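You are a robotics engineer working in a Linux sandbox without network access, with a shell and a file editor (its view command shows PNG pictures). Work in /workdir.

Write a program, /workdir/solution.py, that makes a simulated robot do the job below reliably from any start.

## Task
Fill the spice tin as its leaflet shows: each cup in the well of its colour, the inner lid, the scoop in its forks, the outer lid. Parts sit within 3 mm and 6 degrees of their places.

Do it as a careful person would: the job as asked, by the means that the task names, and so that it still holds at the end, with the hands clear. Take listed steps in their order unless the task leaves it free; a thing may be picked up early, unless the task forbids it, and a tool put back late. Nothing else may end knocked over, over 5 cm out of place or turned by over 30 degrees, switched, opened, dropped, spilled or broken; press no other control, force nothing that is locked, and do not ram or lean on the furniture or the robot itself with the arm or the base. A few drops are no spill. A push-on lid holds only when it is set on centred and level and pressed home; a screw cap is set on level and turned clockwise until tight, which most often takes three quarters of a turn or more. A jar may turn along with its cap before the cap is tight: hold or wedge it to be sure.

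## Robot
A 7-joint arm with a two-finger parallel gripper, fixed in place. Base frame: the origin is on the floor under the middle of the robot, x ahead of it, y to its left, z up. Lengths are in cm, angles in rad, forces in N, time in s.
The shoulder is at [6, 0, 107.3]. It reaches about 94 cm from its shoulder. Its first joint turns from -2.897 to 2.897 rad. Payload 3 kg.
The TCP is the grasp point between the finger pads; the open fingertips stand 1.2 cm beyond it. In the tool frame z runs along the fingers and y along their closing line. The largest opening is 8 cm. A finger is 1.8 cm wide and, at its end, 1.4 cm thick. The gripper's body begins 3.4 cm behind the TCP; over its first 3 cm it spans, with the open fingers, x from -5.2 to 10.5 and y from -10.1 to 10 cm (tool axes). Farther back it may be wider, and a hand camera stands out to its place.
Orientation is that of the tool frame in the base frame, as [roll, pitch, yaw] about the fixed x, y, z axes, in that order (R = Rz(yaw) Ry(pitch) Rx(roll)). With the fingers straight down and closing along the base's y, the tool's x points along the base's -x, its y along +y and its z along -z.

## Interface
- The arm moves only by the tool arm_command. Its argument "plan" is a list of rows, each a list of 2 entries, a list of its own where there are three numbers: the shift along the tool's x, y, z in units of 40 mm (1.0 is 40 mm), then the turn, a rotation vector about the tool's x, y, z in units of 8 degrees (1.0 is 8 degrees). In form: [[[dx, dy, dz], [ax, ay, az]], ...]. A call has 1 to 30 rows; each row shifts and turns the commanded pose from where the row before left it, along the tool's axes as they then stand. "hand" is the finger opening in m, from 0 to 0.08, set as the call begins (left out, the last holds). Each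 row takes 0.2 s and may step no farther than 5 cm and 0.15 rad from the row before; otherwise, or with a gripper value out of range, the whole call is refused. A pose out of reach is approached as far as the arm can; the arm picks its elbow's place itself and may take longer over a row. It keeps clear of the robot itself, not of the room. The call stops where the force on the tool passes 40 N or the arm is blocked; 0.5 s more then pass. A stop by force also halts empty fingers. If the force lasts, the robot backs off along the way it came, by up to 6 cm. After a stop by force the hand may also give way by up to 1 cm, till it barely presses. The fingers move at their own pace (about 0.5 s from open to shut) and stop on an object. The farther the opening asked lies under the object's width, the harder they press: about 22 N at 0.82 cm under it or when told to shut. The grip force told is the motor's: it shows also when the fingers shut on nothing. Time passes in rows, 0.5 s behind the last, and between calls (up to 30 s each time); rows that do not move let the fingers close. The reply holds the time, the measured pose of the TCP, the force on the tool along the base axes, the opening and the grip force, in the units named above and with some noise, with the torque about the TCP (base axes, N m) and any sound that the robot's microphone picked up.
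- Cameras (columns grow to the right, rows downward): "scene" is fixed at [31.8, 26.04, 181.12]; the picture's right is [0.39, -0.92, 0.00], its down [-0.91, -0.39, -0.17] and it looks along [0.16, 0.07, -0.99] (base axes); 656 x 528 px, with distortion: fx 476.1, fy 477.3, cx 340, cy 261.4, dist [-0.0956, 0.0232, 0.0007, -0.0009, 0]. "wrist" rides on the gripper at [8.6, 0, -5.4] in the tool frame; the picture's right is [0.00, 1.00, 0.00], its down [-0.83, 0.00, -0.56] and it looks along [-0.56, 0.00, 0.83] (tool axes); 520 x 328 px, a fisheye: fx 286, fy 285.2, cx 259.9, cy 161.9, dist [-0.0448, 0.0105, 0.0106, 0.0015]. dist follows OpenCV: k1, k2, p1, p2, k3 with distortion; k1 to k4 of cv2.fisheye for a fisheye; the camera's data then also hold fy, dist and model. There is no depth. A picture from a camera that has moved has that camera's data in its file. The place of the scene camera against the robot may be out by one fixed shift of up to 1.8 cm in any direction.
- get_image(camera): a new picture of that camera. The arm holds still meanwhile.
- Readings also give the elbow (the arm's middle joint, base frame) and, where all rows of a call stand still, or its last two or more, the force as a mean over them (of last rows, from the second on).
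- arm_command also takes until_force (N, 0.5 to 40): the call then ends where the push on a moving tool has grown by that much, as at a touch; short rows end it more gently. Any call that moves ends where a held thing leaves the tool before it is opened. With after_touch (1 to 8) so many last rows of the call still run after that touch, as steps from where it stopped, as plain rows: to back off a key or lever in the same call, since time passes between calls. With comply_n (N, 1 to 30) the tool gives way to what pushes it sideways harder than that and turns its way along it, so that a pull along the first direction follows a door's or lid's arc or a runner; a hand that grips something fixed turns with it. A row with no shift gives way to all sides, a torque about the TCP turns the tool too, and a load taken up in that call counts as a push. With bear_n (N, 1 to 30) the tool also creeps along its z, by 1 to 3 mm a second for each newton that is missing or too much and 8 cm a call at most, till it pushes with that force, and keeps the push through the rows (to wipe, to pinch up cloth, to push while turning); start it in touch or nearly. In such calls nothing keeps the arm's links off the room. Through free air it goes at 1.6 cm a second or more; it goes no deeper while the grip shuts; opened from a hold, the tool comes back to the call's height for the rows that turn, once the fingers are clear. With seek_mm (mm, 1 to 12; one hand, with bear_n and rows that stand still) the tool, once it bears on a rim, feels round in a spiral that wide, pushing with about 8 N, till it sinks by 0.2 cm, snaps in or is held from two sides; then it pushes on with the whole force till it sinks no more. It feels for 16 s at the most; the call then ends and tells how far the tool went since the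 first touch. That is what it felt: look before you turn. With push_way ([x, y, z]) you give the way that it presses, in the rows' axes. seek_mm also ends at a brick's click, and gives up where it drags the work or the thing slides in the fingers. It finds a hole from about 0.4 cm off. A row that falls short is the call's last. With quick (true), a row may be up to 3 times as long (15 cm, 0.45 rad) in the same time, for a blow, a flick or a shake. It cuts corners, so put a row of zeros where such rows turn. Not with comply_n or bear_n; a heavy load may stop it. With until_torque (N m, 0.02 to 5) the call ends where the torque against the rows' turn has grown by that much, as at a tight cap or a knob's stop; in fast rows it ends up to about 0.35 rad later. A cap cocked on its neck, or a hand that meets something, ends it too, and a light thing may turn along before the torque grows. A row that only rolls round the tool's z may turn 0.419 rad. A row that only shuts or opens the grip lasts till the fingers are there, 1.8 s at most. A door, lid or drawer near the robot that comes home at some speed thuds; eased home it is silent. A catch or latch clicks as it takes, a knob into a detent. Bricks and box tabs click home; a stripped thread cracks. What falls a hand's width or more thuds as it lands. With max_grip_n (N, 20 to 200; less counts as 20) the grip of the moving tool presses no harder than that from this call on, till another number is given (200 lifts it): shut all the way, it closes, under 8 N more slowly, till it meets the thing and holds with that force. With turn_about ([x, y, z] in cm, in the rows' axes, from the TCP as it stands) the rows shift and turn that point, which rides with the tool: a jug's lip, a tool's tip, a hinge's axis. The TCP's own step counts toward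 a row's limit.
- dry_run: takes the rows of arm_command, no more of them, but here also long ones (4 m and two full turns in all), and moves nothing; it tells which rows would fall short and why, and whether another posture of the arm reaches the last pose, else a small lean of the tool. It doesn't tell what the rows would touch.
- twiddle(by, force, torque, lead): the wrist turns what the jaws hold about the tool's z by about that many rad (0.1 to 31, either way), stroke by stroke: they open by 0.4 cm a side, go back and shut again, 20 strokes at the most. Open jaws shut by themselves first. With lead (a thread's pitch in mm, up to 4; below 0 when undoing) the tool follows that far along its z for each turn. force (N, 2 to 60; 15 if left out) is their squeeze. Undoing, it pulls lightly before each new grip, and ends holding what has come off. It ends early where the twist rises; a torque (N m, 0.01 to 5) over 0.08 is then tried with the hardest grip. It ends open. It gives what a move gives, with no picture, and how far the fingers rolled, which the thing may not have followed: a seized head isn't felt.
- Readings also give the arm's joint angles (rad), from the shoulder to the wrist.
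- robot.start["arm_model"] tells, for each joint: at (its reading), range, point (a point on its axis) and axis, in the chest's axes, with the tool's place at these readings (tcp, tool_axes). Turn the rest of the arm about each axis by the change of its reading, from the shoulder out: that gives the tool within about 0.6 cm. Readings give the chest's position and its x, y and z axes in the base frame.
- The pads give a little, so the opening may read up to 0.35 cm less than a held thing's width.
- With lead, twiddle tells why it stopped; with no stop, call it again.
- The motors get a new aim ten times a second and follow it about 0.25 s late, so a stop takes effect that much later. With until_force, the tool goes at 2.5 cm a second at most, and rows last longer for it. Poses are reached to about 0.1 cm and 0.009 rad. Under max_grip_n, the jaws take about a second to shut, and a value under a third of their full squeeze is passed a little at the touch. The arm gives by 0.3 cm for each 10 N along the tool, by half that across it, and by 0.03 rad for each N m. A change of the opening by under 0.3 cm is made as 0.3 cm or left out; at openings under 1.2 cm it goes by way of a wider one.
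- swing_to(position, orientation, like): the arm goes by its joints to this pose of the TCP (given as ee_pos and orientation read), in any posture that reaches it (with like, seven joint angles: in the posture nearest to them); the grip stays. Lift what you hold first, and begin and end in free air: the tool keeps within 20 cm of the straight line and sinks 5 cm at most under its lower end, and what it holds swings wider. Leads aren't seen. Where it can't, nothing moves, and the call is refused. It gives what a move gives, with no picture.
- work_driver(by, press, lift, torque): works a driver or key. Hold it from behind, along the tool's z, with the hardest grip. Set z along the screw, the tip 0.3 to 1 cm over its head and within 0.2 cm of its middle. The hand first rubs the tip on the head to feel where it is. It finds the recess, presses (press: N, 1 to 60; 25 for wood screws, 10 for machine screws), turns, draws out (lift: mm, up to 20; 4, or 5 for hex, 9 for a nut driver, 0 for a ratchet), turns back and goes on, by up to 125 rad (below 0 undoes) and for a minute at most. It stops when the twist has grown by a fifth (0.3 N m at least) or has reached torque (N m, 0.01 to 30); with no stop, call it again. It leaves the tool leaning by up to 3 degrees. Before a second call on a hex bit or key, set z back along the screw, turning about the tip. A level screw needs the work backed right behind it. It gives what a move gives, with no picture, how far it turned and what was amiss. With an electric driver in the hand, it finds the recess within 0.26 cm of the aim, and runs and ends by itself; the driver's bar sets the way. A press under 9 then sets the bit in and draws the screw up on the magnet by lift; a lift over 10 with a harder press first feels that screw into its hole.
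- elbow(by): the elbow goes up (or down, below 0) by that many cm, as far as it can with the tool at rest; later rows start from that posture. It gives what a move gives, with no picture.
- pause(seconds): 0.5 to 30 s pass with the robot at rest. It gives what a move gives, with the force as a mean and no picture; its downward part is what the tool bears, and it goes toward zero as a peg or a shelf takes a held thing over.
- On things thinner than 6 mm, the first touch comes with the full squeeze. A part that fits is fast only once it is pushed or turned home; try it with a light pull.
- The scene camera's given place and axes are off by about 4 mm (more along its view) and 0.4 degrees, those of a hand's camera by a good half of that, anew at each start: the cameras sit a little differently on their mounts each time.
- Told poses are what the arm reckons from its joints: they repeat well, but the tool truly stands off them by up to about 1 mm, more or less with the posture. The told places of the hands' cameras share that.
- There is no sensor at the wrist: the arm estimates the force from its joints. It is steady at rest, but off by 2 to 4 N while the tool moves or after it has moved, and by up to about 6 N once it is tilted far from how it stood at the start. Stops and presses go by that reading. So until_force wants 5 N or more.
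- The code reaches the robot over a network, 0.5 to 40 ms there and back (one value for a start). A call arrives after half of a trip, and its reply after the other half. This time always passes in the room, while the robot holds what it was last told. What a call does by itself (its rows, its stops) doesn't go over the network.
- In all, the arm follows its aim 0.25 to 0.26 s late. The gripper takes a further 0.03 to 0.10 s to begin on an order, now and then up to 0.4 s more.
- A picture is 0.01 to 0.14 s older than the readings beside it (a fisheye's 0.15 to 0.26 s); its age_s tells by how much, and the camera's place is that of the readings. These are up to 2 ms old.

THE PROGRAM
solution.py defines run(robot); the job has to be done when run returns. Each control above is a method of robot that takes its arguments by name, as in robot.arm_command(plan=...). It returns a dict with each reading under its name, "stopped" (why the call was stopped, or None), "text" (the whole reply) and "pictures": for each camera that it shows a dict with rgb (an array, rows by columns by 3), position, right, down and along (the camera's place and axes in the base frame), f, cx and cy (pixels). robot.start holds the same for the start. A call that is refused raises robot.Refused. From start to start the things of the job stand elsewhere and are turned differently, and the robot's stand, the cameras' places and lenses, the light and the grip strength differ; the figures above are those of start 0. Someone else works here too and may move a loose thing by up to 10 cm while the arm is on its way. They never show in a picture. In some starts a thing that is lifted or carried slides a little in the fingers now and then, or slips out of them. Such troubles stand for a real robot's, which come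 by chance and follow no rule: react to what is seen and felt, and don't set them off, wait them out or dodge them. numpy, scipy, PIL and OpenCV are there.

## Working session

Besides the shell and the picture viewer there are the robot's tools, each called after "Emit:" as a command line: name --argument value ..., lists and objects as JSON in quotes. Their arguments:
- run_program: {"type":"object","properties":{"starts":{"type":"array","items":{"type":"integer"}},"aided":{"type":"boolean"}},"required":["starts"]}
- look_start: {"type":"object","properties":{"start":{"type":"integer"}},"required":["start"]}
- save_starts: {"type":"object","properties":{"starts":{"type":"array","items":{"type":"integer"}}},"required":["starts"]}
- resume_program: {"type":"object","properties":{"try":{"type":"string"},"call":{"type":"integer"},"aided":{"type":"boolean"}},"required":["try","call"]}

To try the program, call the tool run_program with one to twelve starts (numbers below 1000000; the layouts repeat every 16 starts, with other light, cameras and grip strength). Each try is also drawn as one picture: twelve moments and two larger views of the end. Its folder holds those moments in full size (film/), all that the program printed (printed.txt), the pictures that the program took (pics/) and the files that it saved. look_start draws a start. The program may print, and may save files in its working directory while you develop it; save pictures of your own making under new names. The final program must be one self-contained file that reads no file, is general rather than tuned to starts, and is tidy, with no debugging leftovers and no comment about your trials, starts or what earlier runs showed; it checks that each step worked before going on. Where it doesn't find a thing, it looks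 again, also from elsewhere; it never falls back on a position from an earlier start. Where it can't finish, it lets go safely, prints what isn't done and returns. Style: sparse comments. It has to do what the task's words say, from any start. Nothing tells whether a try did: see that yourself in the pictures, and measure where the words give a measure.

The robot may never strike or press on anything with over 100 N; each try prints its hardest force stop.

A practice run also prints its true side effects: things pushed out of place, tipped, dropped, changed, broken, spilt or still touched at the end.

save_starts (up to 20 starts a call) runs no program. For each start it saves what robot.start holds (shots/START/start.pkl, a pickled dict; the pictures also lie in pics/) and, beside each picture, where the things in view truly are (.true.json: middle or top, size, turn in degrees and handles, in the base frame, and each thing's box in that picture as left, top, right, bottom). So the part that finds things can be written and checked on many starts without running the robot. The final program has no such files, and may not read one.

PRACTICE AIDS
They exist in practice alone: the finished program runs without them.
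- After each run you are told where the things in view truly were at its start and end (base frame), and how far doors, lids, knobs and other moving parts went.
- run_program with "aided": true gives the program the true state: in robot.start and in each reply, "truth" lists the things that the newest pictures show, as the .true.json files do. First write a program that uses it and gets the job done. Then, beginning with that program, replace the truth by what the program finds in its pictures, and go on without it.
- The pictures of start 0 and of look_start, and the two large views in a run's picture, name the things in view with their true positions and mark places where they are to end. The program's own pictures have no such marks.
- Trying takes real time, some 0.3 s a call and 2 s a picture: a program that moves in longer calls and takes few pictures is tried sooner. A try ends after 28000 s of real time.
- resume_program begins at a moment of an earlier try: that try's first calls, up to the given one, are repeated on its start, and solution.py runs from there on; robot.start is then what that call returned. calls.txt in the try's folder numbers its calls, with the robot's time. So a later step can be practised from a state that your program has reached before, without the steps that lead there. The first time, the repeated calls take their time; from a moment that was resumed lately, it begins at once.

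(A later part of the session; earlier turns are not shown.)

View /tmp/m0.png

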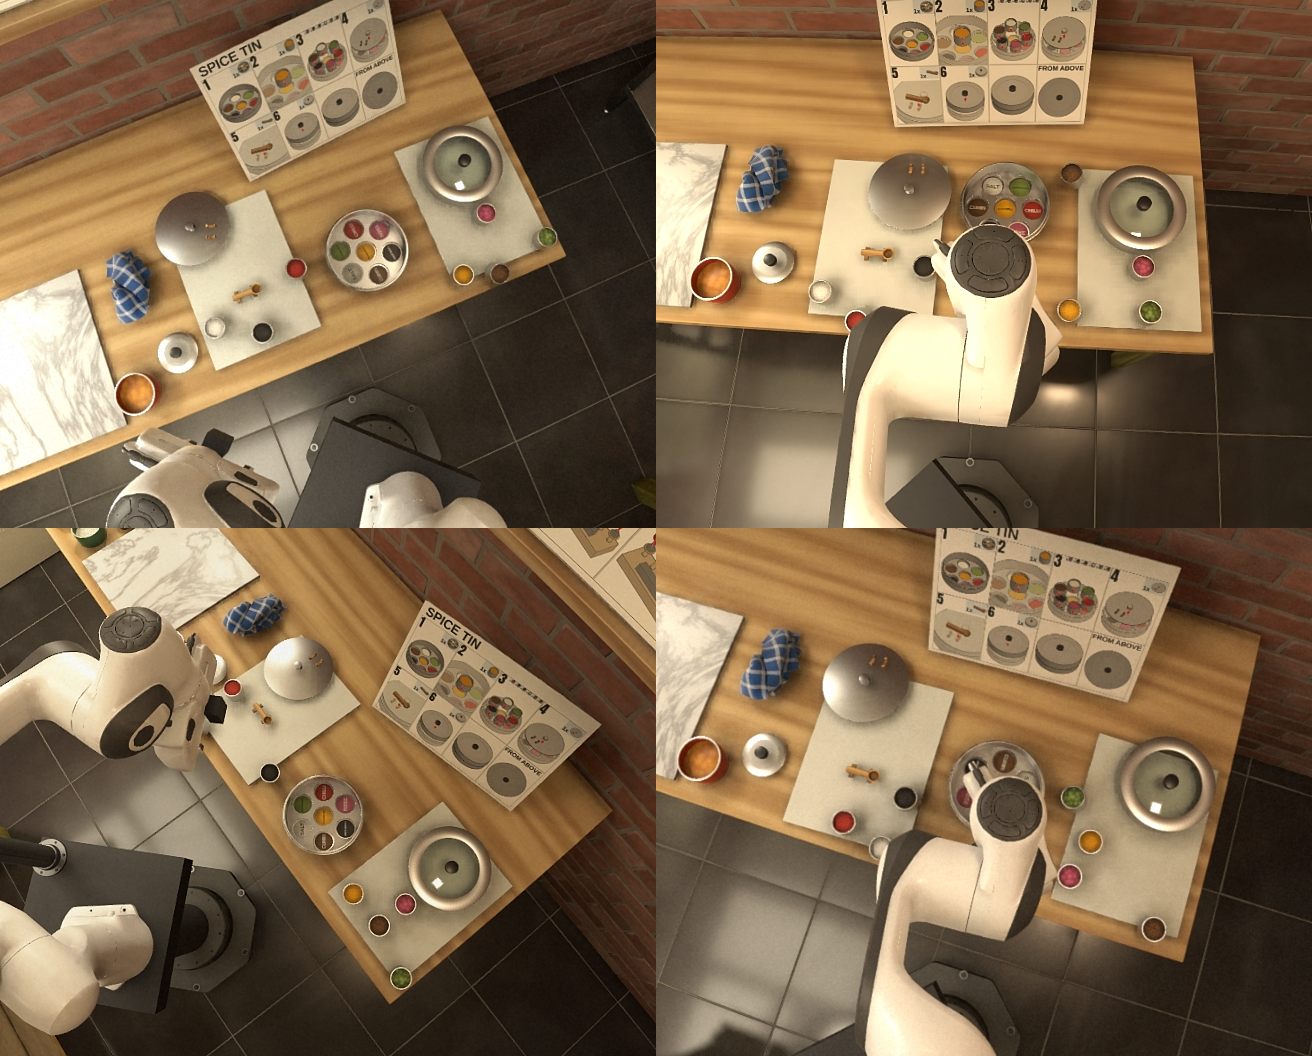

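View /tmp/m1.png

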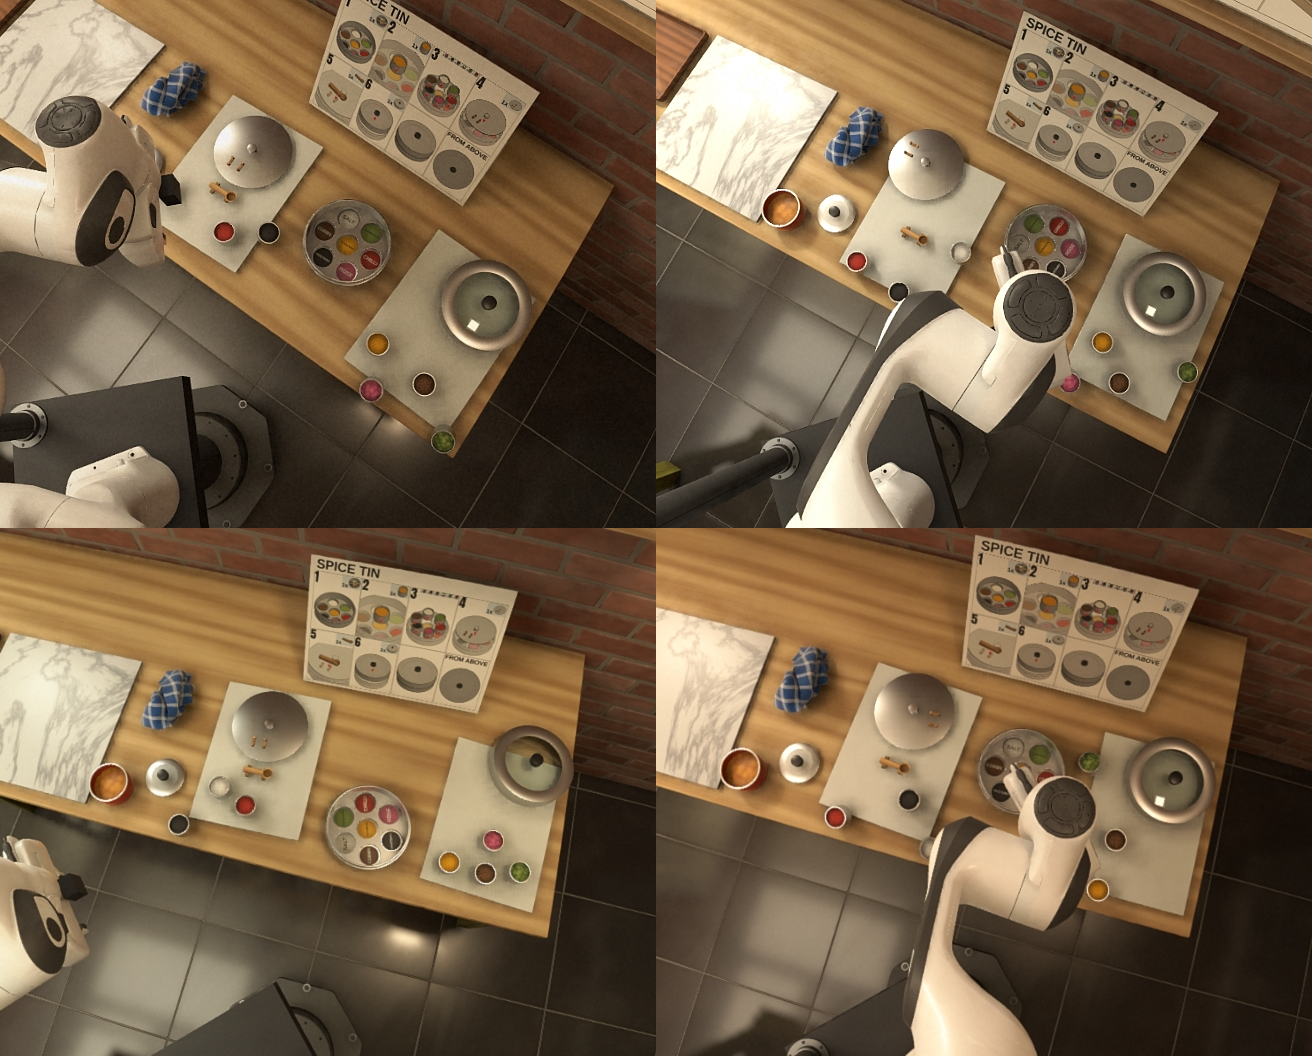

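View /tmp/m2.png

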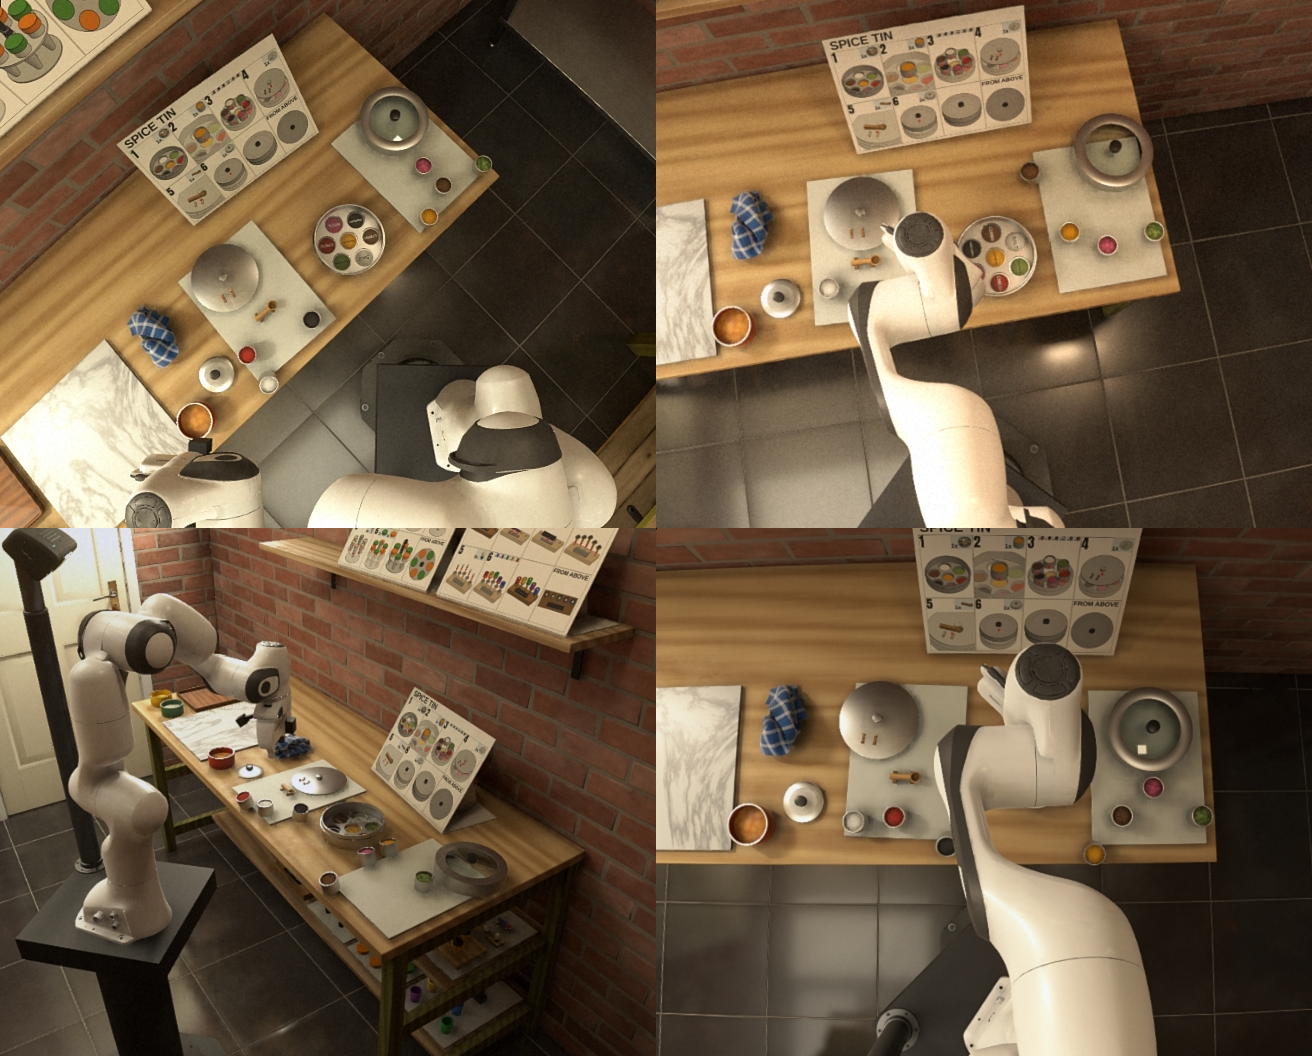

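View /tmp/m3.png

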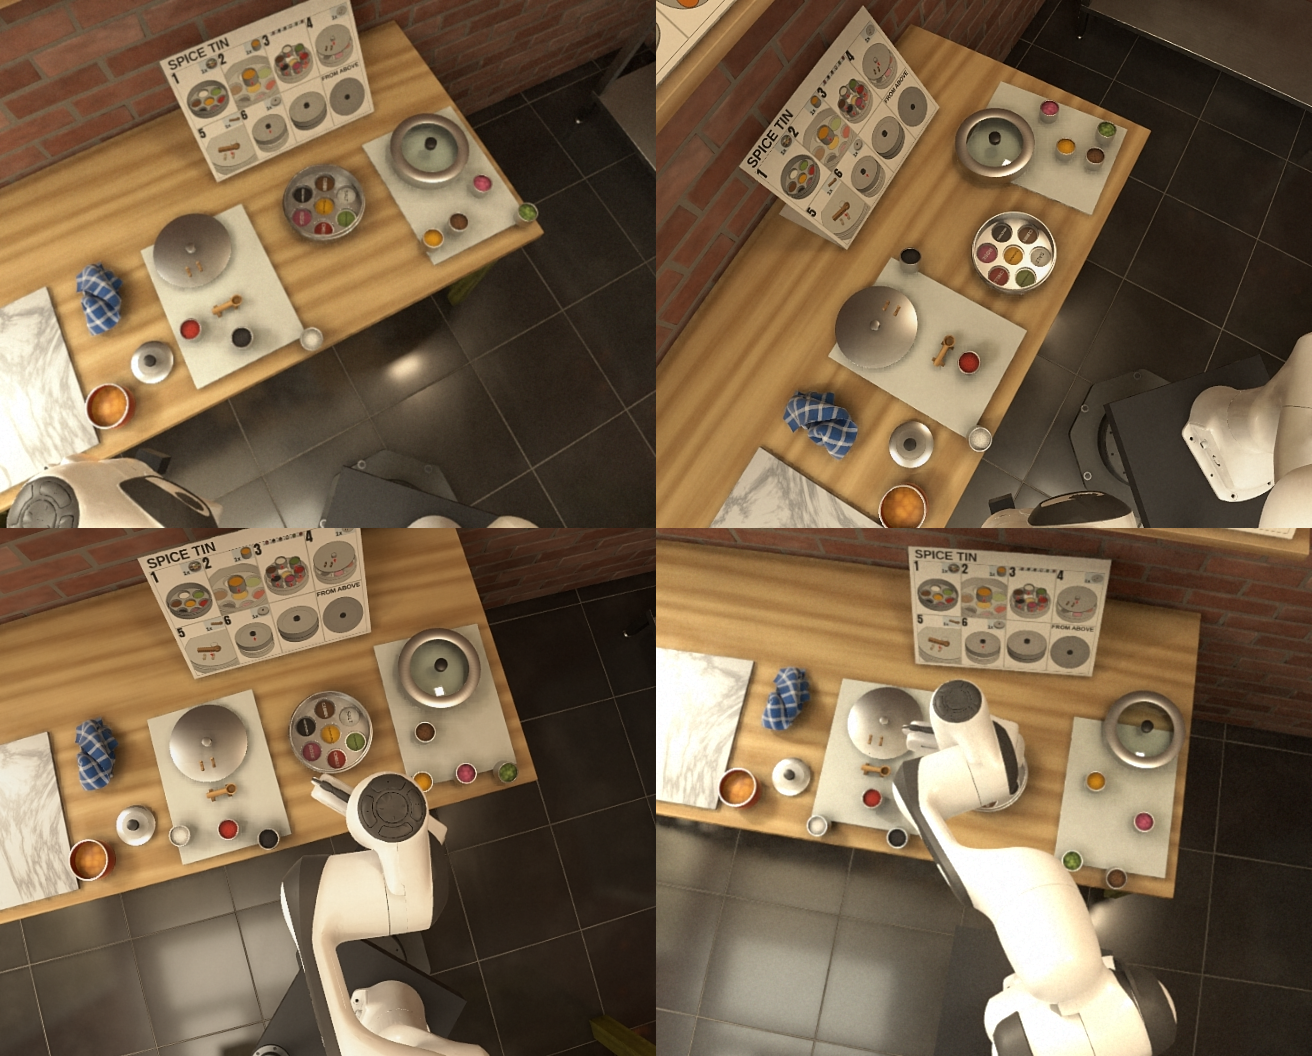

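Emit:
look_start --start 4

```text
time_s: 0.0
ee_pos: [24.11, 44.44, 106.29]
orientation: [-3.142, 0.0, 3.141]
ft_force: [0.0, 0.0, 0.0]
ft_torque: [0.0, 0.0, 0.0]
finger_gap: 7.99
finger_force: 0.1
joint angles: [1.164, -0.19, 0.019, 2.307, 0.003, 1.025, 1.18]
elbow: [6.69, 2.0, 139.9]
chest position: [-0.02, -0.01, 107.3]
chest axes: [[1.0, 0.0, 0.0], [0.0, 1.0, 0.0], [0.0, 0.0, 1.0]]
pictures: runs/002_start4/pics/000_scene.png, runs/002_start4/pics/000_wrist.png
```

```bash
cd /workdir && python3 -c "
import cv2, numpy as np
im=cv2.imread('shots/1/pics/000_scene.png')[0:135,215:445]
cv2.imwrite('/tmp/a.png', cv2.resize(im,None,fx=5,fy=5,interpolation=cv2.INTER_CUBIC))
ims=[cv2.imread(f'/workdir/shots/{i}/pics/000_wrist.png') for i in range(1,10)]
cv2.imwrite('/tmp/w.png', np.vstack([np.hstack(ims[3*k:3*k+3]) for k in range(3)]))
"; ls; ls pics
```

```text
pics
runs
shots
start0
```

View /tmp/w.png

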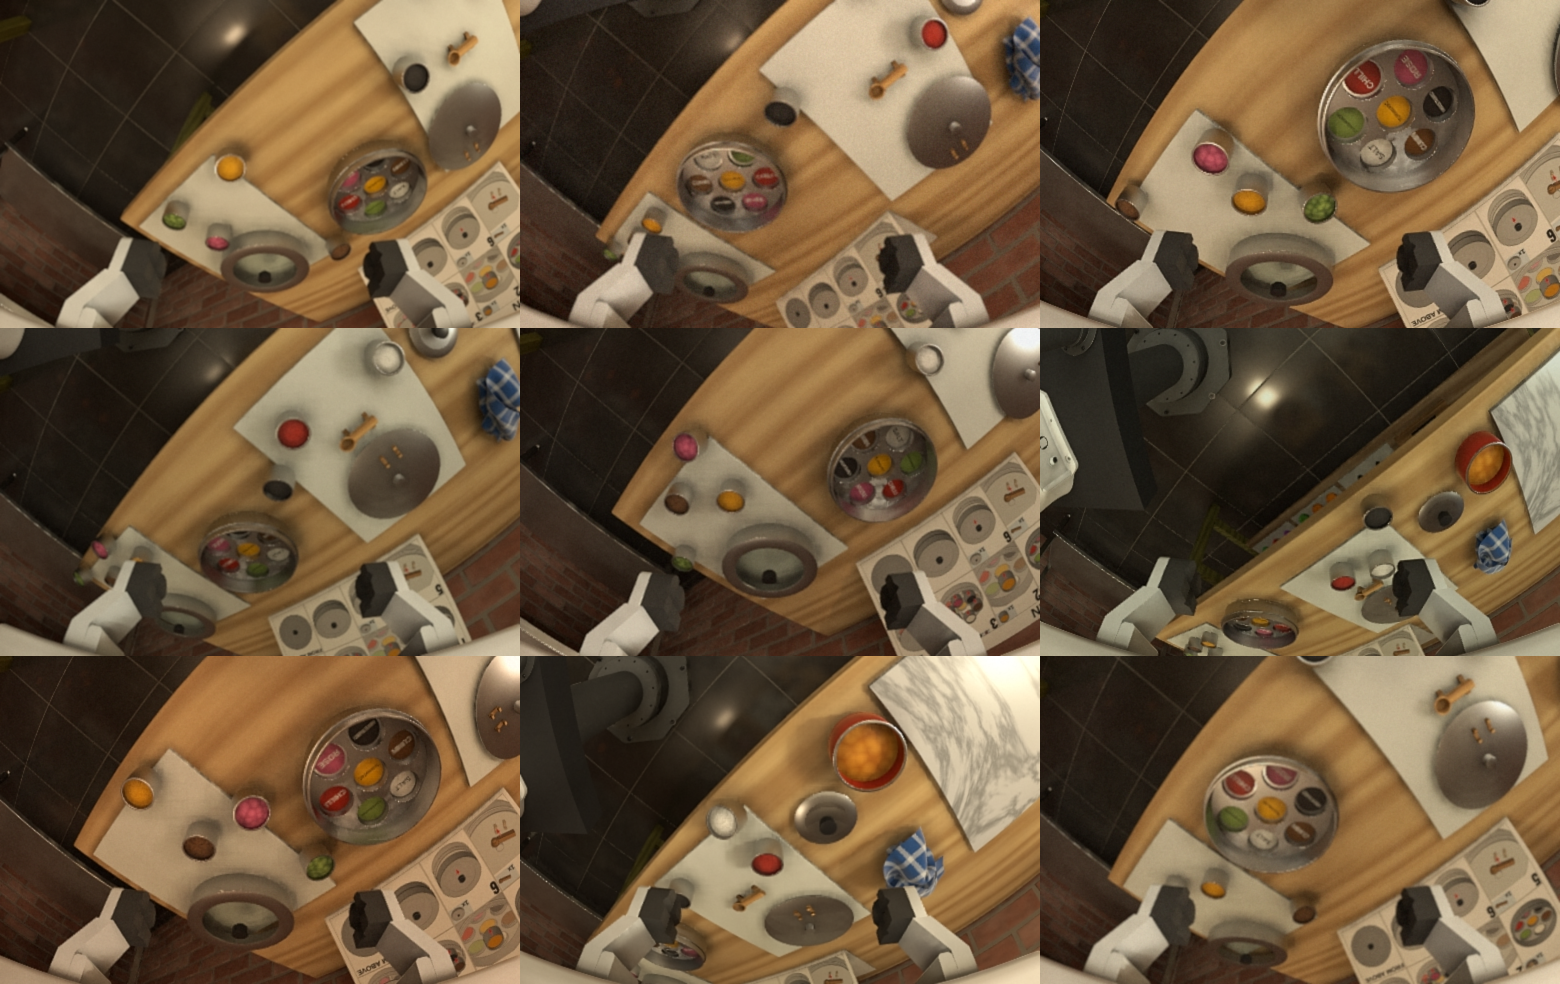

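View /workdir/runs/002_start4/pics/000_scene.png

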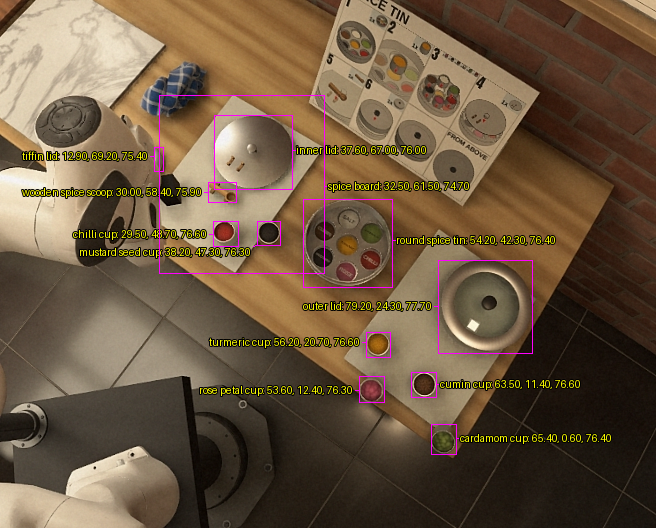

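View /tmp/a.png

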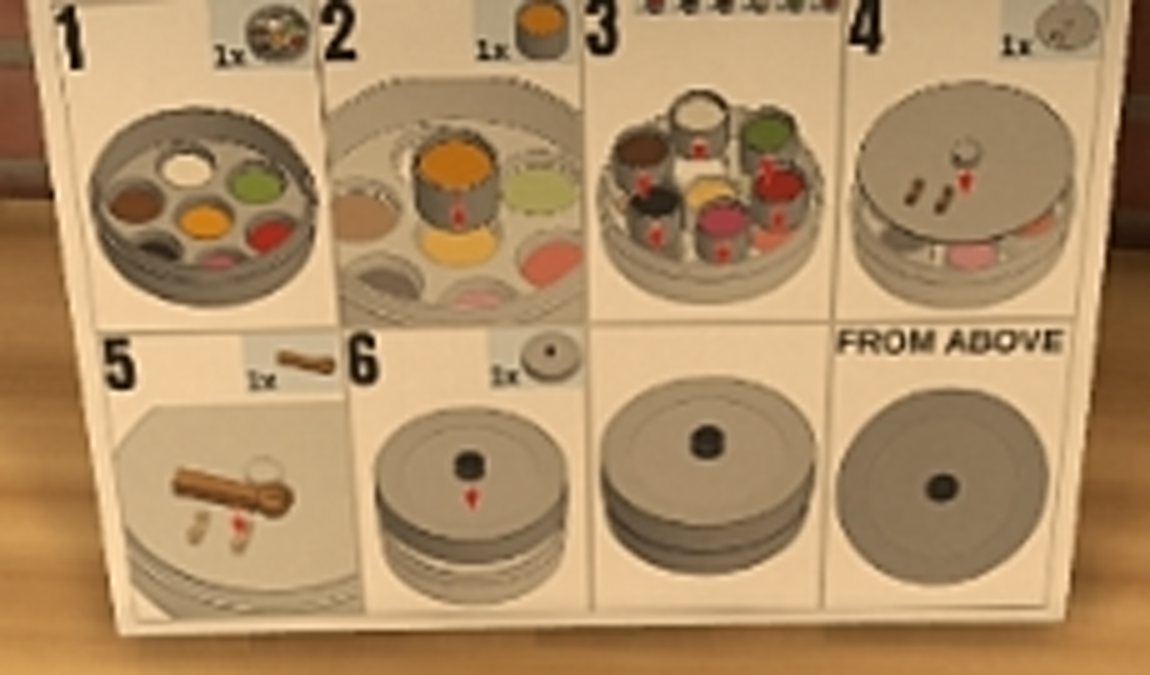

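```bash
mkdir -p /workdir/dev && cd /workdir && cat > dev/base.py <<'EOF'
import pickle
import numpy as np
import cv2
from scipy.spatial.transform import Rotation as Rot

CAM_P = np.array([8.6, 0, -5.4])

def pose_of(r):
    return np.array(r["ee_pos"], float), Rot.from_euler("xyz", r["orientation"]).as_matrix()

def down(az, lean=0.0, roll=0.0):
    """camera behind the fingers, looking toward azimuth az; lean>0 points fingers toward az"""
    return Rot.from_euler("z", az).as_matrix() @ Rot.from_euler("y", -lean).as_matrix() @ np.diag([-1., 1, -1])

class Arm:
    def __init__(s, robot):
        s.r = robot; s.last = robot.start; s.shots = []
    def rows(s, p, R, step=3.5, turn=0.13):
        p0, R0 = pose_of(s.last)
        w = Rot.from_matrix(R0.T @ R).as_rotvec()
        n = max(1, int(np.ceil(max(np.linalg.norm(p - p0) / step, np.linalg.norm(w) / turn))))
        out = []
        for i in range(n):
            Ri = R0 @ Rot.from_rotvec(w * i / n).as_matrix()
            out.append([list(Ri.T @ (p - p0) / n / 4), list(np.degrees(w / n) / 8)])
        return out
    def go(s, p, R, **kw):
        p = np.array(p, float)
        rows = s.rows(p, R, kw.pop("step", 3.5))
        for i in range(0, len(rows), 30):
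            s.last = s.r.arm_command(plan=rows[i:i + 30], **kw)
        p1, R1 = pose_of(s.last)
        print("go", np.round(p, 2), "err", np.round(p1 - p, 2), np.round(np.degrees(Rot.from_matrix(R.T @ R1).as_rotvec()), 2), s.last["stopped"], "t", s.last["time_s"], s.last["joint angles"], s.last["ft_force"], list(s.last.get("pictures", {})))
        return s.last
    def shot(s, cam="wrist"):
        r = s.r.get_image(camera=cam)
        s.shots.append(r)
        return r
    def save(s):
        pickle.dump(s.shots, open("shots.pkl", "wb"))
EOF
cat dev/base.py > solution.py && cat >> solution.py <<'EOF'

def look(a, target, az, pitch_from_vertical, dist):
    """camera axis pitched from the vertical, aimed at target"""
    R = down(az, pitch_from_vertical - np.radians(34.1))
    along = R @ np.array([-0.5606, 0, 0.8281])
    c = np.array(target) - along * dist
    p = c - R @ CAM_P
    p0, R0 = pose_of(a.last)
    a.go(p, R)
    return a.shot()

def run(robot):
    a = Arm(robot)
    T = {t["name"]: t for t in robot.start["truth"]}
    tin = np.array(T["round spice tin"]["centre"])
    az = np.radians(45)
    r = look(a, tin, az, np.radians(34), 40)
    print(r["text"]); print(r.keys())
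    print(a.last["text"])
    look(a, tin, az, np.radians(0), 28)
    look(a, tin, az, np.radians(0), 18)
    look(a, tin, az, np.radians(34), 20)
    look(a, tin, az, np.radians(34), 40)
    sc = np.array(T["wooden spice scoop"]["centre"])
    look(a, sc, az, np.radians(34), 25)
    look(a, sc, az, np.radians(34), 13.5)
    look(a, sc, az, np.radians(10), 16)
    look(a, sc, az+np.pi/2, np.radians(34), 20)
    look(a, sc, az+np.pi/2, np.radians(34), 13.5)
    look(a, sc, az, np.radians(34), 25)
    il = np.array(T["inner lid"]["centre"])
    look(a, il, az, np.radians(50), 20)
    look(a, il, az, np.radians(60), 17)
    look(a, il, az, np.radians(50), 35)
    ol = np.array(T["outer lid"]["centre"])
    look(a, ol, np.radians(15), np.radians(50), 35)
    look(a, ol+[0,0,2], np.radians(15), np.radians(60), 20)
    look(a, ol, np.radians(15), np.radians(50), 35)
    cu = np.array(T["turmeric cup"]["centre"])
    look(a, cu, np.radians(15), np.radians(34), 14)
    look(a, cu, np.radians(15), np.radians(65), 16)
    look(a, cu, np.radians(15), np.radians(50), 35)
    look(a, [72, 58, 88], np.radians(45), np.radians(60), 28)
    a.shot("scene")
    a.save()
EOF
```

```text
(no output)
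```

Emit:
run_program --starts '[0]' --aided true

```text
start 0: the program ran to its end; ended at 46 s after 43 calls; force stops 0; side effects: none; picture: runs/003_start0/film.png
truly, at the start (base frame, cm): round spice tin middle [53.0, 28.9, 76.4], turned 51.0 degrees; turmeric cup middle [55.9, 7.4, 76.6], turned 87.0 degrees; chilli cup middle [43.2, 41.5, 76.6], turned -26.0 degrees; cardamom cup middle [71.1, -7.4, 76.6], turned -116.0 degrees; salt cup middle [24.8, 52.4, 76.6], turned -107.0 degrees; cumin cup middle [59.6, 0.2, 76.3], turned 156.0 degrees; mustard seed cup middle [27.9, 42.5, 76.6], turned -57.0 degrees; rose petal cup middle [70.9, 7.3, 76.6], turned -45.0 degrees; inner lid middle [42.9, 67.6, 75.9], turned 25.0 degrees; wooden spice scoop middle [34.3, 49.5, 75.9], turned -44.0 degrees; outer lid middle [79.8, 16.2, 77.7], turned -45.0 degrees; tiffin lid middle [16.4, 58.5, 75.4], turned 135.0 degrees; red tiffin tin middle [5.4, 62.3, 76.3], turned -45.0 degrees
truly, at the end (base frame, cm): round spice tin middle [53.0, 28.9, 76.4], turned 51.0 degrees; chilli cup middle [43.2, 41.5, 76.6], turned -26.0 degrees; cardamom cup middle [71.1, -7.4, 76.6], turned -116.0 degrees; salt cup middle [24.8, 52.4, 76.6], turned -107.0 degrees; cumin cup middle [59.6, 0.2, 76.3], turned 156.0 degrees; mustard seed cup middle [27.9, 42.5, 76.6], turned -57.0 degrees; rose petal cup middle [70.9, 7.3, 76.6], turned -45.0 degrees; inner lid middle [42.9, 67.6, 75.9], turned 25.0 degrees; wooden spice scoop middle [34.3, 49.5, 75.9], turned -44.0 degrees; outer lid middle [79.8, 16.2, 77.7], turned -45.0 degrees; spice tin leaflet middle [80.5, 54.4, 87.3], turned -39.0 degrees; spice board middle [36.9, 52.6, 74.7], turned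 -44.0 degrees
  -0.05] [0.21 0.07 0.1 ] None t 10.6 [1.178, -0.442, -0.667, 2.512, -0.323, 1.012, -0.049] [-0.1, 0.3, 0.4] []
go [30.49 45.69 91.21] err [ 0.07 -0.1   0.03] [-0.09  0.01  0.1 ] None t 14.1 [1.478, 0.166, -0.4, 2.328, 0.108, 0.663, 0.216] [0.0, 2.0, 0.6] []
go [35.04 50.24 81.68] err [-0.05 -0.03  0.  ] [-0.09  0.07  0.1 ] None t 15.4 [1.384, 0.531, -0.326, 2.091, 0.311, 0.571, 0.051] [-0.3, 0.1, 0.7] []
go [36.33 51.53 83.22] err [0.1  0.09 0.04] [ 0.09 -0.09 -0.11] None t 16.8 [1.255, 0.721, -0.291, 1.632, 0.29, 1.246, 0.054] [1.0, 1.6, -0.7] []
go [36.13 47.67 87.07] err [-0.02 -0.05  0.02] [-0.03  0.3  -0.02] None t 19.9 [1.115, 0.349, -0.105, 2.173, 0.049, 0.625, -1.381] [-0.5, 1.9, -0.5] []
go [33.56 50.24 81.68] err [-0.04  0.02 -0.01] [ 0.21 -0.1  -0.02] None t 20.9 [1.14, 0.487, -0.068, 2.131, 0.059, 0.524, -1.326] [-0.4, 0.4, -0.2] []
go [30.49 45.69 91.21] err [ 0.01 -0.03  0.01] [-0.21 -0.21 -0.18] None t 24.0 [1.431, 0.164, -0.351, 2.33, 0.098, 0.658, 0.22] [0.5, 1.3, -0.7] []
go [38.96 63.66 85.92] err [-0.02 -0.   -0.12] [ 0.17  0.37 -0.12] None t 25.9 [1.386, 0.707, -0.309, 1.733, 0.202, 0.483, 0.218] [1.2, 0.3, 1.3] []
go [39.63 64.33 83.3 ] err [ 0.04 -0.04 -0.06] [-0.1   0.12 -0.01] None t 27.0 [1.412, 0.771, -0.323, 1.794, 0.204, 0.192, 0.246] [0.7, 0.8, 1.8] []
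go [30.84 55.54 95.56] err [-0.03  0.12 -0.03] [ 0.06 -0.09  0.32] None t 29.5 [1.689, 0.267, -0.531, 2.175, 0.051, 0.478, 0.37] [1.3, -0.5, 0.3] []
go [63.32 11.78 97.36] err [-0.01 -0.03  0.01] [-0.02  0.03 -0.37] None t 33.4 [1.089, 0.211, -0.883, 2.255, 0.36, 0.497, -0.325] [1.2, 1.4, 1.5] []
go [72.82 14.33 88.6 ] err [0.04 0.11 0.03] [-0.08 -0.11  0.27] None t 34.8 [0.724, 0.606, -0.482, 1.948, 0.885, 0.279, -0.689] [1.1, 0.1, 1.4] []
go [63.32 11.78 97.36] err [-0.   -0.07 -0.03] [-0.09 -0.2   0.01] None t 36.3 [1.087, 0.211, -0.881, 2.257, 0.367, 0.492, -0.325] [1.0, 1.1, 1.6] []
go [56.64  7.6  82.79] err [-0.06  0.03  0.02] [-0.09  0.01  0.07] None t 37.8 [0.932, 0.463, -0.726, 2.321, 0.609, 0.548, -0.538] [0.7, 0.4, -0.1] []
go [51.7   6.27 83.15] err [ 0.01 -0.    0.05] [ 0.38  0.07 -0.09] None t 39.6 [0.663, 0.304, -0.396, 2.419, 2.438, 0.129, -2.365] [1.9, 0.5, 0.9] []
go [39.42  2.98 96.26] err [ 0.06 -0.06 -0.04] [-0.24  0.09  0.07] None t 42.0 [-0.178, -0.634, 0.372, 3.03, 0.55, 0.492, -0.564] [1.2, 0.8, 1.1] []
go [ 61.99  47.99 100.9 ] err [-0.12 -0.06 -0.05] [-0.11  0.   -0.16] None t 46.3 [0.124, 0.548, 0.651, 1.749, -0.51, 0.532, 0.227] [0.8, 0.9, 1.6] []
```

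```bash
cd /workdir/runs/003_start0 && ls . pics film && cat printed.txt | cut -c1-250 | head -50; cat calls.txt | head -10
```

```text
.:
calls.txt
film
film.png
pics
printed.txt
shots.pkl
solution.py

film:
00_0s.png
01_5s.png
02_11s.png
03_11s.png
04_17s.png
05_24s.png
06_29s.png
07_35s.png
08_42s.png
09_42s.png
10_46s.png
11_46s.png

pics:
000_scene.json
000_scene.png
000_wrist.json
000_wrist.png
002_wrist.json
002_wrist.png
005_wrist.json
005_wrist.png
007_wrist.json
007_wrist.png
009_wrist.json
009_wrist.png
012_wrist.json
012_wrist.png
014_wrist.json
014_wrist.png
016_wrist.json
016_wrist.png
019_wrist.json
019_wrist.png
021_wrist.json
021_wrist.png
023_wrist.json
023_wrist.png
026_wrist.json
026_wrist.png
028_wrist.json
028_wrist.png
030_wrist.json
030_wrist.png
033_wrist.json
033_wrist.png
035_wrist.json
035_wrist.png
038_wrist.json
038_wrist.png
040_wrist.json
040_wrist.png
042_wrist.json
042_wrist.png
044_wrist.json
044_wrist.png
047_wrist.json
047_wrist.png
049_wrist.json
049_wrist.png
050_scene.json
050_scene.png
go [ 43.26  19.16 104.15] err [ 0.   -0.05  0.09] [-0.21  0.19  0.1 ] None t 2.7 [1.127, -0.435, -0.625, 2.513, -0.291, 1.014, -0.079] [-0.6, 0.8, -0.2] []
taken
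dict_keys(['stopped', 'text', 'taken', 'truth', 'pictures'])
time_s: 2.7
ee_pos: [43.26, 19.11, 104.24]
orientation: [3.138, -0.005, -2.358]
ft_force: [-0.6, 0.8, -0.2]
ft_torque: [-0.04, -0.09, -0.14]
finger_gap: 8.01
finger_force: 0.1
joint angles: [1.127, -0.435, -0.625, 2.513, -0.291, 1.014, -0.079]
elbow: [7.31, -8.6, 138.8]
joints allow a turn about the tool's z of: [2.269, -4.189]
chest position: [0.0, -0.01, 107.28]
chest axes: [[1.0, 0.0, 0.0001], [0.0, 1.0, 0.0], [-0.0001, 0.0, 1.0]]
go [55.9  31.8  95.11] err [-0.04  0.    0.02] [ 0.1  -0.12 -0.01] None t 5.2 [1.049, 0.723, -0.602, 1.421, 0.201, 1.681, -0.368] [0.3, 0.3, -2.1] []
go [55.9  31.8  85.11] err [0.05 0.   0.05] [ 0.1  -0.01 -0.01] None t 6.5 [1.025, 0.859, -0.56, 1.459, 0.258, 1.517, -0.372] [0.4, 0.3, -0.4] []
go [51.17 27.07 87.57] err [-0.07  0.03 -0.05] [-0.09 -0.1  -0.13] None t 8.0 [1.189, 0.316, -0.632, 2.3, 0.328, 0.609, -0.478] [1.8, 1.1, 0.1] []
go [ 43.26  19.16 104.15] err [ 0.05  0.2  -0.05] [0.21 0.07 0.1 ] None t 10.6 [1.178, -0.442, -0.667, 2.512, -0.323, 1.012, -0.049] [-0.1, 0.3, 0.4] []
go [30.49 45.69 91.21] err [ 0.07 -0.1   0.03] [-0.09  0.01  0.1 ] None t 14.1 [1.478, 0.166, -0.4, 2.328, 0.108, 0.663, 0.216] [0.0, 2.0, 0.6] []
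go [35.04 50.24 81.68] err [-0.05 -0.03  0.  ] [-0.09  0.07  0.1 ] None t 15.4 [1.384, 0.531, -0.326, 2.091, 0.311, 0.571, 0.051] [-0.3, 0.1, 0.7] []
go [36.33 51.53 83.22] err [0.1  0.09 0.04] [ 0.09 -0.09 -0.11] None t 16.8 [1.255, 0.721, -0.291, 1.632, 0.29, 1.246, 0.054] [1.0, 1.6, -0.7] []
go [36.13 47.67 87.07] err [-0.02 -0.05  0.02] [-0.03  0.3  -0.02] None t 19.9 [1.115, 0.349, -0.105, 2.173, 0.049, 0.625, -1.381] [-0.5, 1.9, -0.5] []
go [33.56 50.24 81.68] err [-0.04  0.02 -0.01] [ 0.21 -0.1  -0.02] None t 20.9 [1.14, 0.487, -0.068, 2.131, 0.059, 0.524, -1.326] [-0.4, 0.4, -0.2] []
go [30.49 45.69 91.21] err [ 0.01 -0.03  0.01] [-0.21 -0.21 -0.18] None t 24.0 [1.431, 0.164, -0.351, 2.33, 0.098, 0.658, 0.22] [0.5, 1.3, -0.7] []
go [38.96 63.66 85.92] err [-0.02 -0.   -0.12] [ 0.17  0.37 -0.12] None t 25.9 [1.386, 0.707, -0.309, 1.733, 0.202, 0.483, 0.218] [1.2, 0.3, 1.3] []
go [39.63 64.33 83.3 ] err [ 0.04 -0.04 -0.06] [-0.1   0.12 -0.01] None t 27.0 [1.412, 0.771, -0.323, 1.794, 0.204, 0.192, 0.246] [0.7, 0.8, 1.8] []
go [30.84 55.54 95.56] err [-0.03  0.12 -0.03] [ 0.06 -0.09  0.32] None t 29.5 [1.689, 0.267, -0.531, 2.175, 0.051, 0.478, 0.37] [1.3, -0.5, 0.3] []
go [63.32 11.78 97.36] err [-0.01 -0.03  0.01] [-0.02  0.03 -0.37] None t 33.4 [1.089, 0.211, -0.883, 2.255, 0.36, 0.497, -0.325] [1.2, 1.4, 1.5] []
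go [72.82 14.33 88.6 ] err [0.04 0.11 0.03] [-0.08 -0.11  0.27] None t 34.8 [0.724, 0.606, -0.482, 1.948, 0.885, 0.279, -0.689] [1.1, 0.1, 1.4] []
go [63.32 11.78 97.36] err [-0.   -0.07 -0.03] [-0.09 -0.2   0.01] None t 36.3 [1.087, 0.211, -0.881, 2.257, 0.367, 0.492, -0.325] [1.0, 1.1, 1.6] []
go [56.64  7.6  82.79] err [-0.06  0.03  0.02] [-0.09  0.01  0.07] None t 37.8 [0.932, 0.463, -0.726, 2.321, 0.609, 0.548, -0.538] [0.7, 0.4, -0.1] []
go [51.7   6.27 83.15] err [ 0.01 -0.    0.05] [ 0.38  0.07 -0.09] None t 39.6 [0.663, 0.304, -0.396, 2.419, 2.438, 0.129, -2.365] [1.9, 0.5, 0.9] []
go [39.42  2.98 96.26] err [ 0.06 -0.06 -0.04] [-0.24  0.09  0.07] None t 42.0 [-0.178, -0.634, 0.372, 3.03, 0.55, 0.492, -0.564] [1.2, 0.8, 1.1] []
go [ 61.99  47.99 100.9 ] err [-0.12 -0.06 -0.05] [-0.11  0.   -0.16] None t 46.3 [0.124, 0.548, 0.651, 1.749, -0.51, 0.532, 0.227] [0.8, 0.9, 1.6] []
1 2.7 s arm_command
2 2.8 s get_image
3 5.2 s arm_command
4 5.2 s get_image
5 6.5 s arm_command
6 6.5 s get_image
7 8.0 s arm_command
8 8.0 s get_image
9 10.6 s arm_command
10 10.6 s get_image
```

View /workdir/runs/003_start0/film.png

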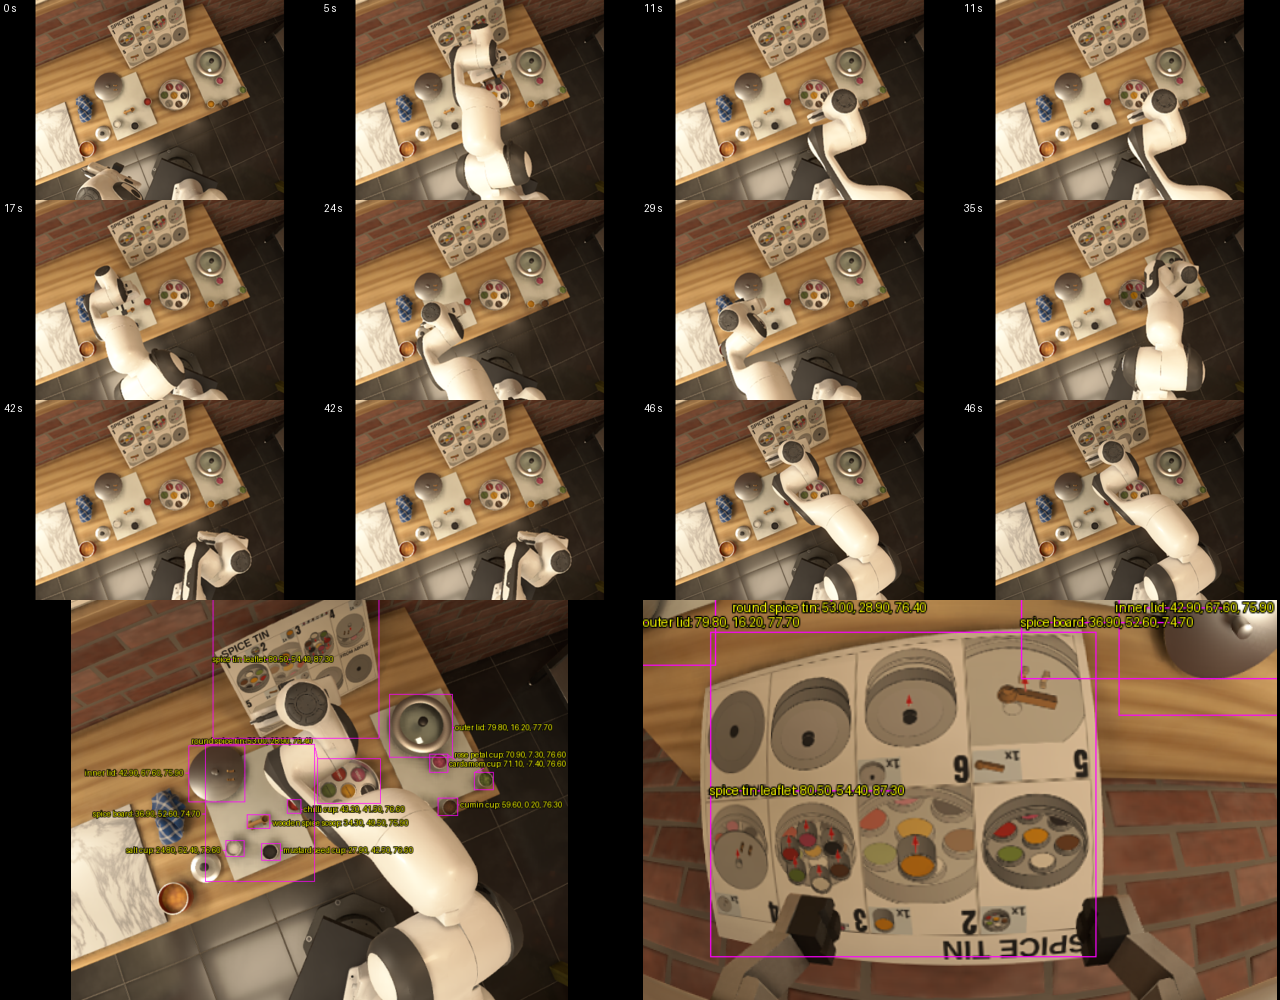

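```bash
cd /workdir && cat > dev/mont.py <<'EOF'
import sys, cv2, numpy as np
def mont(ims, cols, scale=1.0):
    ims=[cv2.resize(i,None,fx=scale,fy=scale,interpolation=cv2.INTER_CUBIC if scale>1 else cv2.INTER_AREA) for i in ims]
    h=max(i.shape[0] for i in ims); w=max(i.shape[1] for i in ims)
    ims=[cv2.copyMakeBorder(i,0,h-i.shape[0],0,w-i.shape[1],0) for i in ims]
    while len(ims)%cols: ims.append(np.zeros_like(ims[0]))
    return np.vstack([np.hstack(ims[k:k+cols]) for k in range(0,len(ims),cols)])
if __name__=='__main__':
    out,cols,scale=sys.argv[1],int(sys.argv[2]),float(sys.argv[3])
    ims=[]
    for f in sys.argv[4:]:
        i=cv2.imread(f); cv2.putText(i,f.split('/')[-1][:-4],(3,12),0,0.4,(0,255,255)); ims.append(i)
    cv2.imwrite(out,mont(ims,cols,scale))
EOF
cd runs/003_start0/pics; python3 /workdir/dev/mont.py /tmp/a.png 2 1.8 002_wrist.png 005_wrist.png 007_wrist.png 009_wrist.png;  python3 /workdir/dev/mont.py /tmp/b.png 2 1.8 016_wrist.png 019_wrist.png 023_wrist.png 030_wrist.png; python3 /workdir/dev/mont.py /tmp/c.png 2 1.8 038_wrist.png 042_wrist.png 044_wrist.png 049_wrist.png
```

```text
(no output)
```

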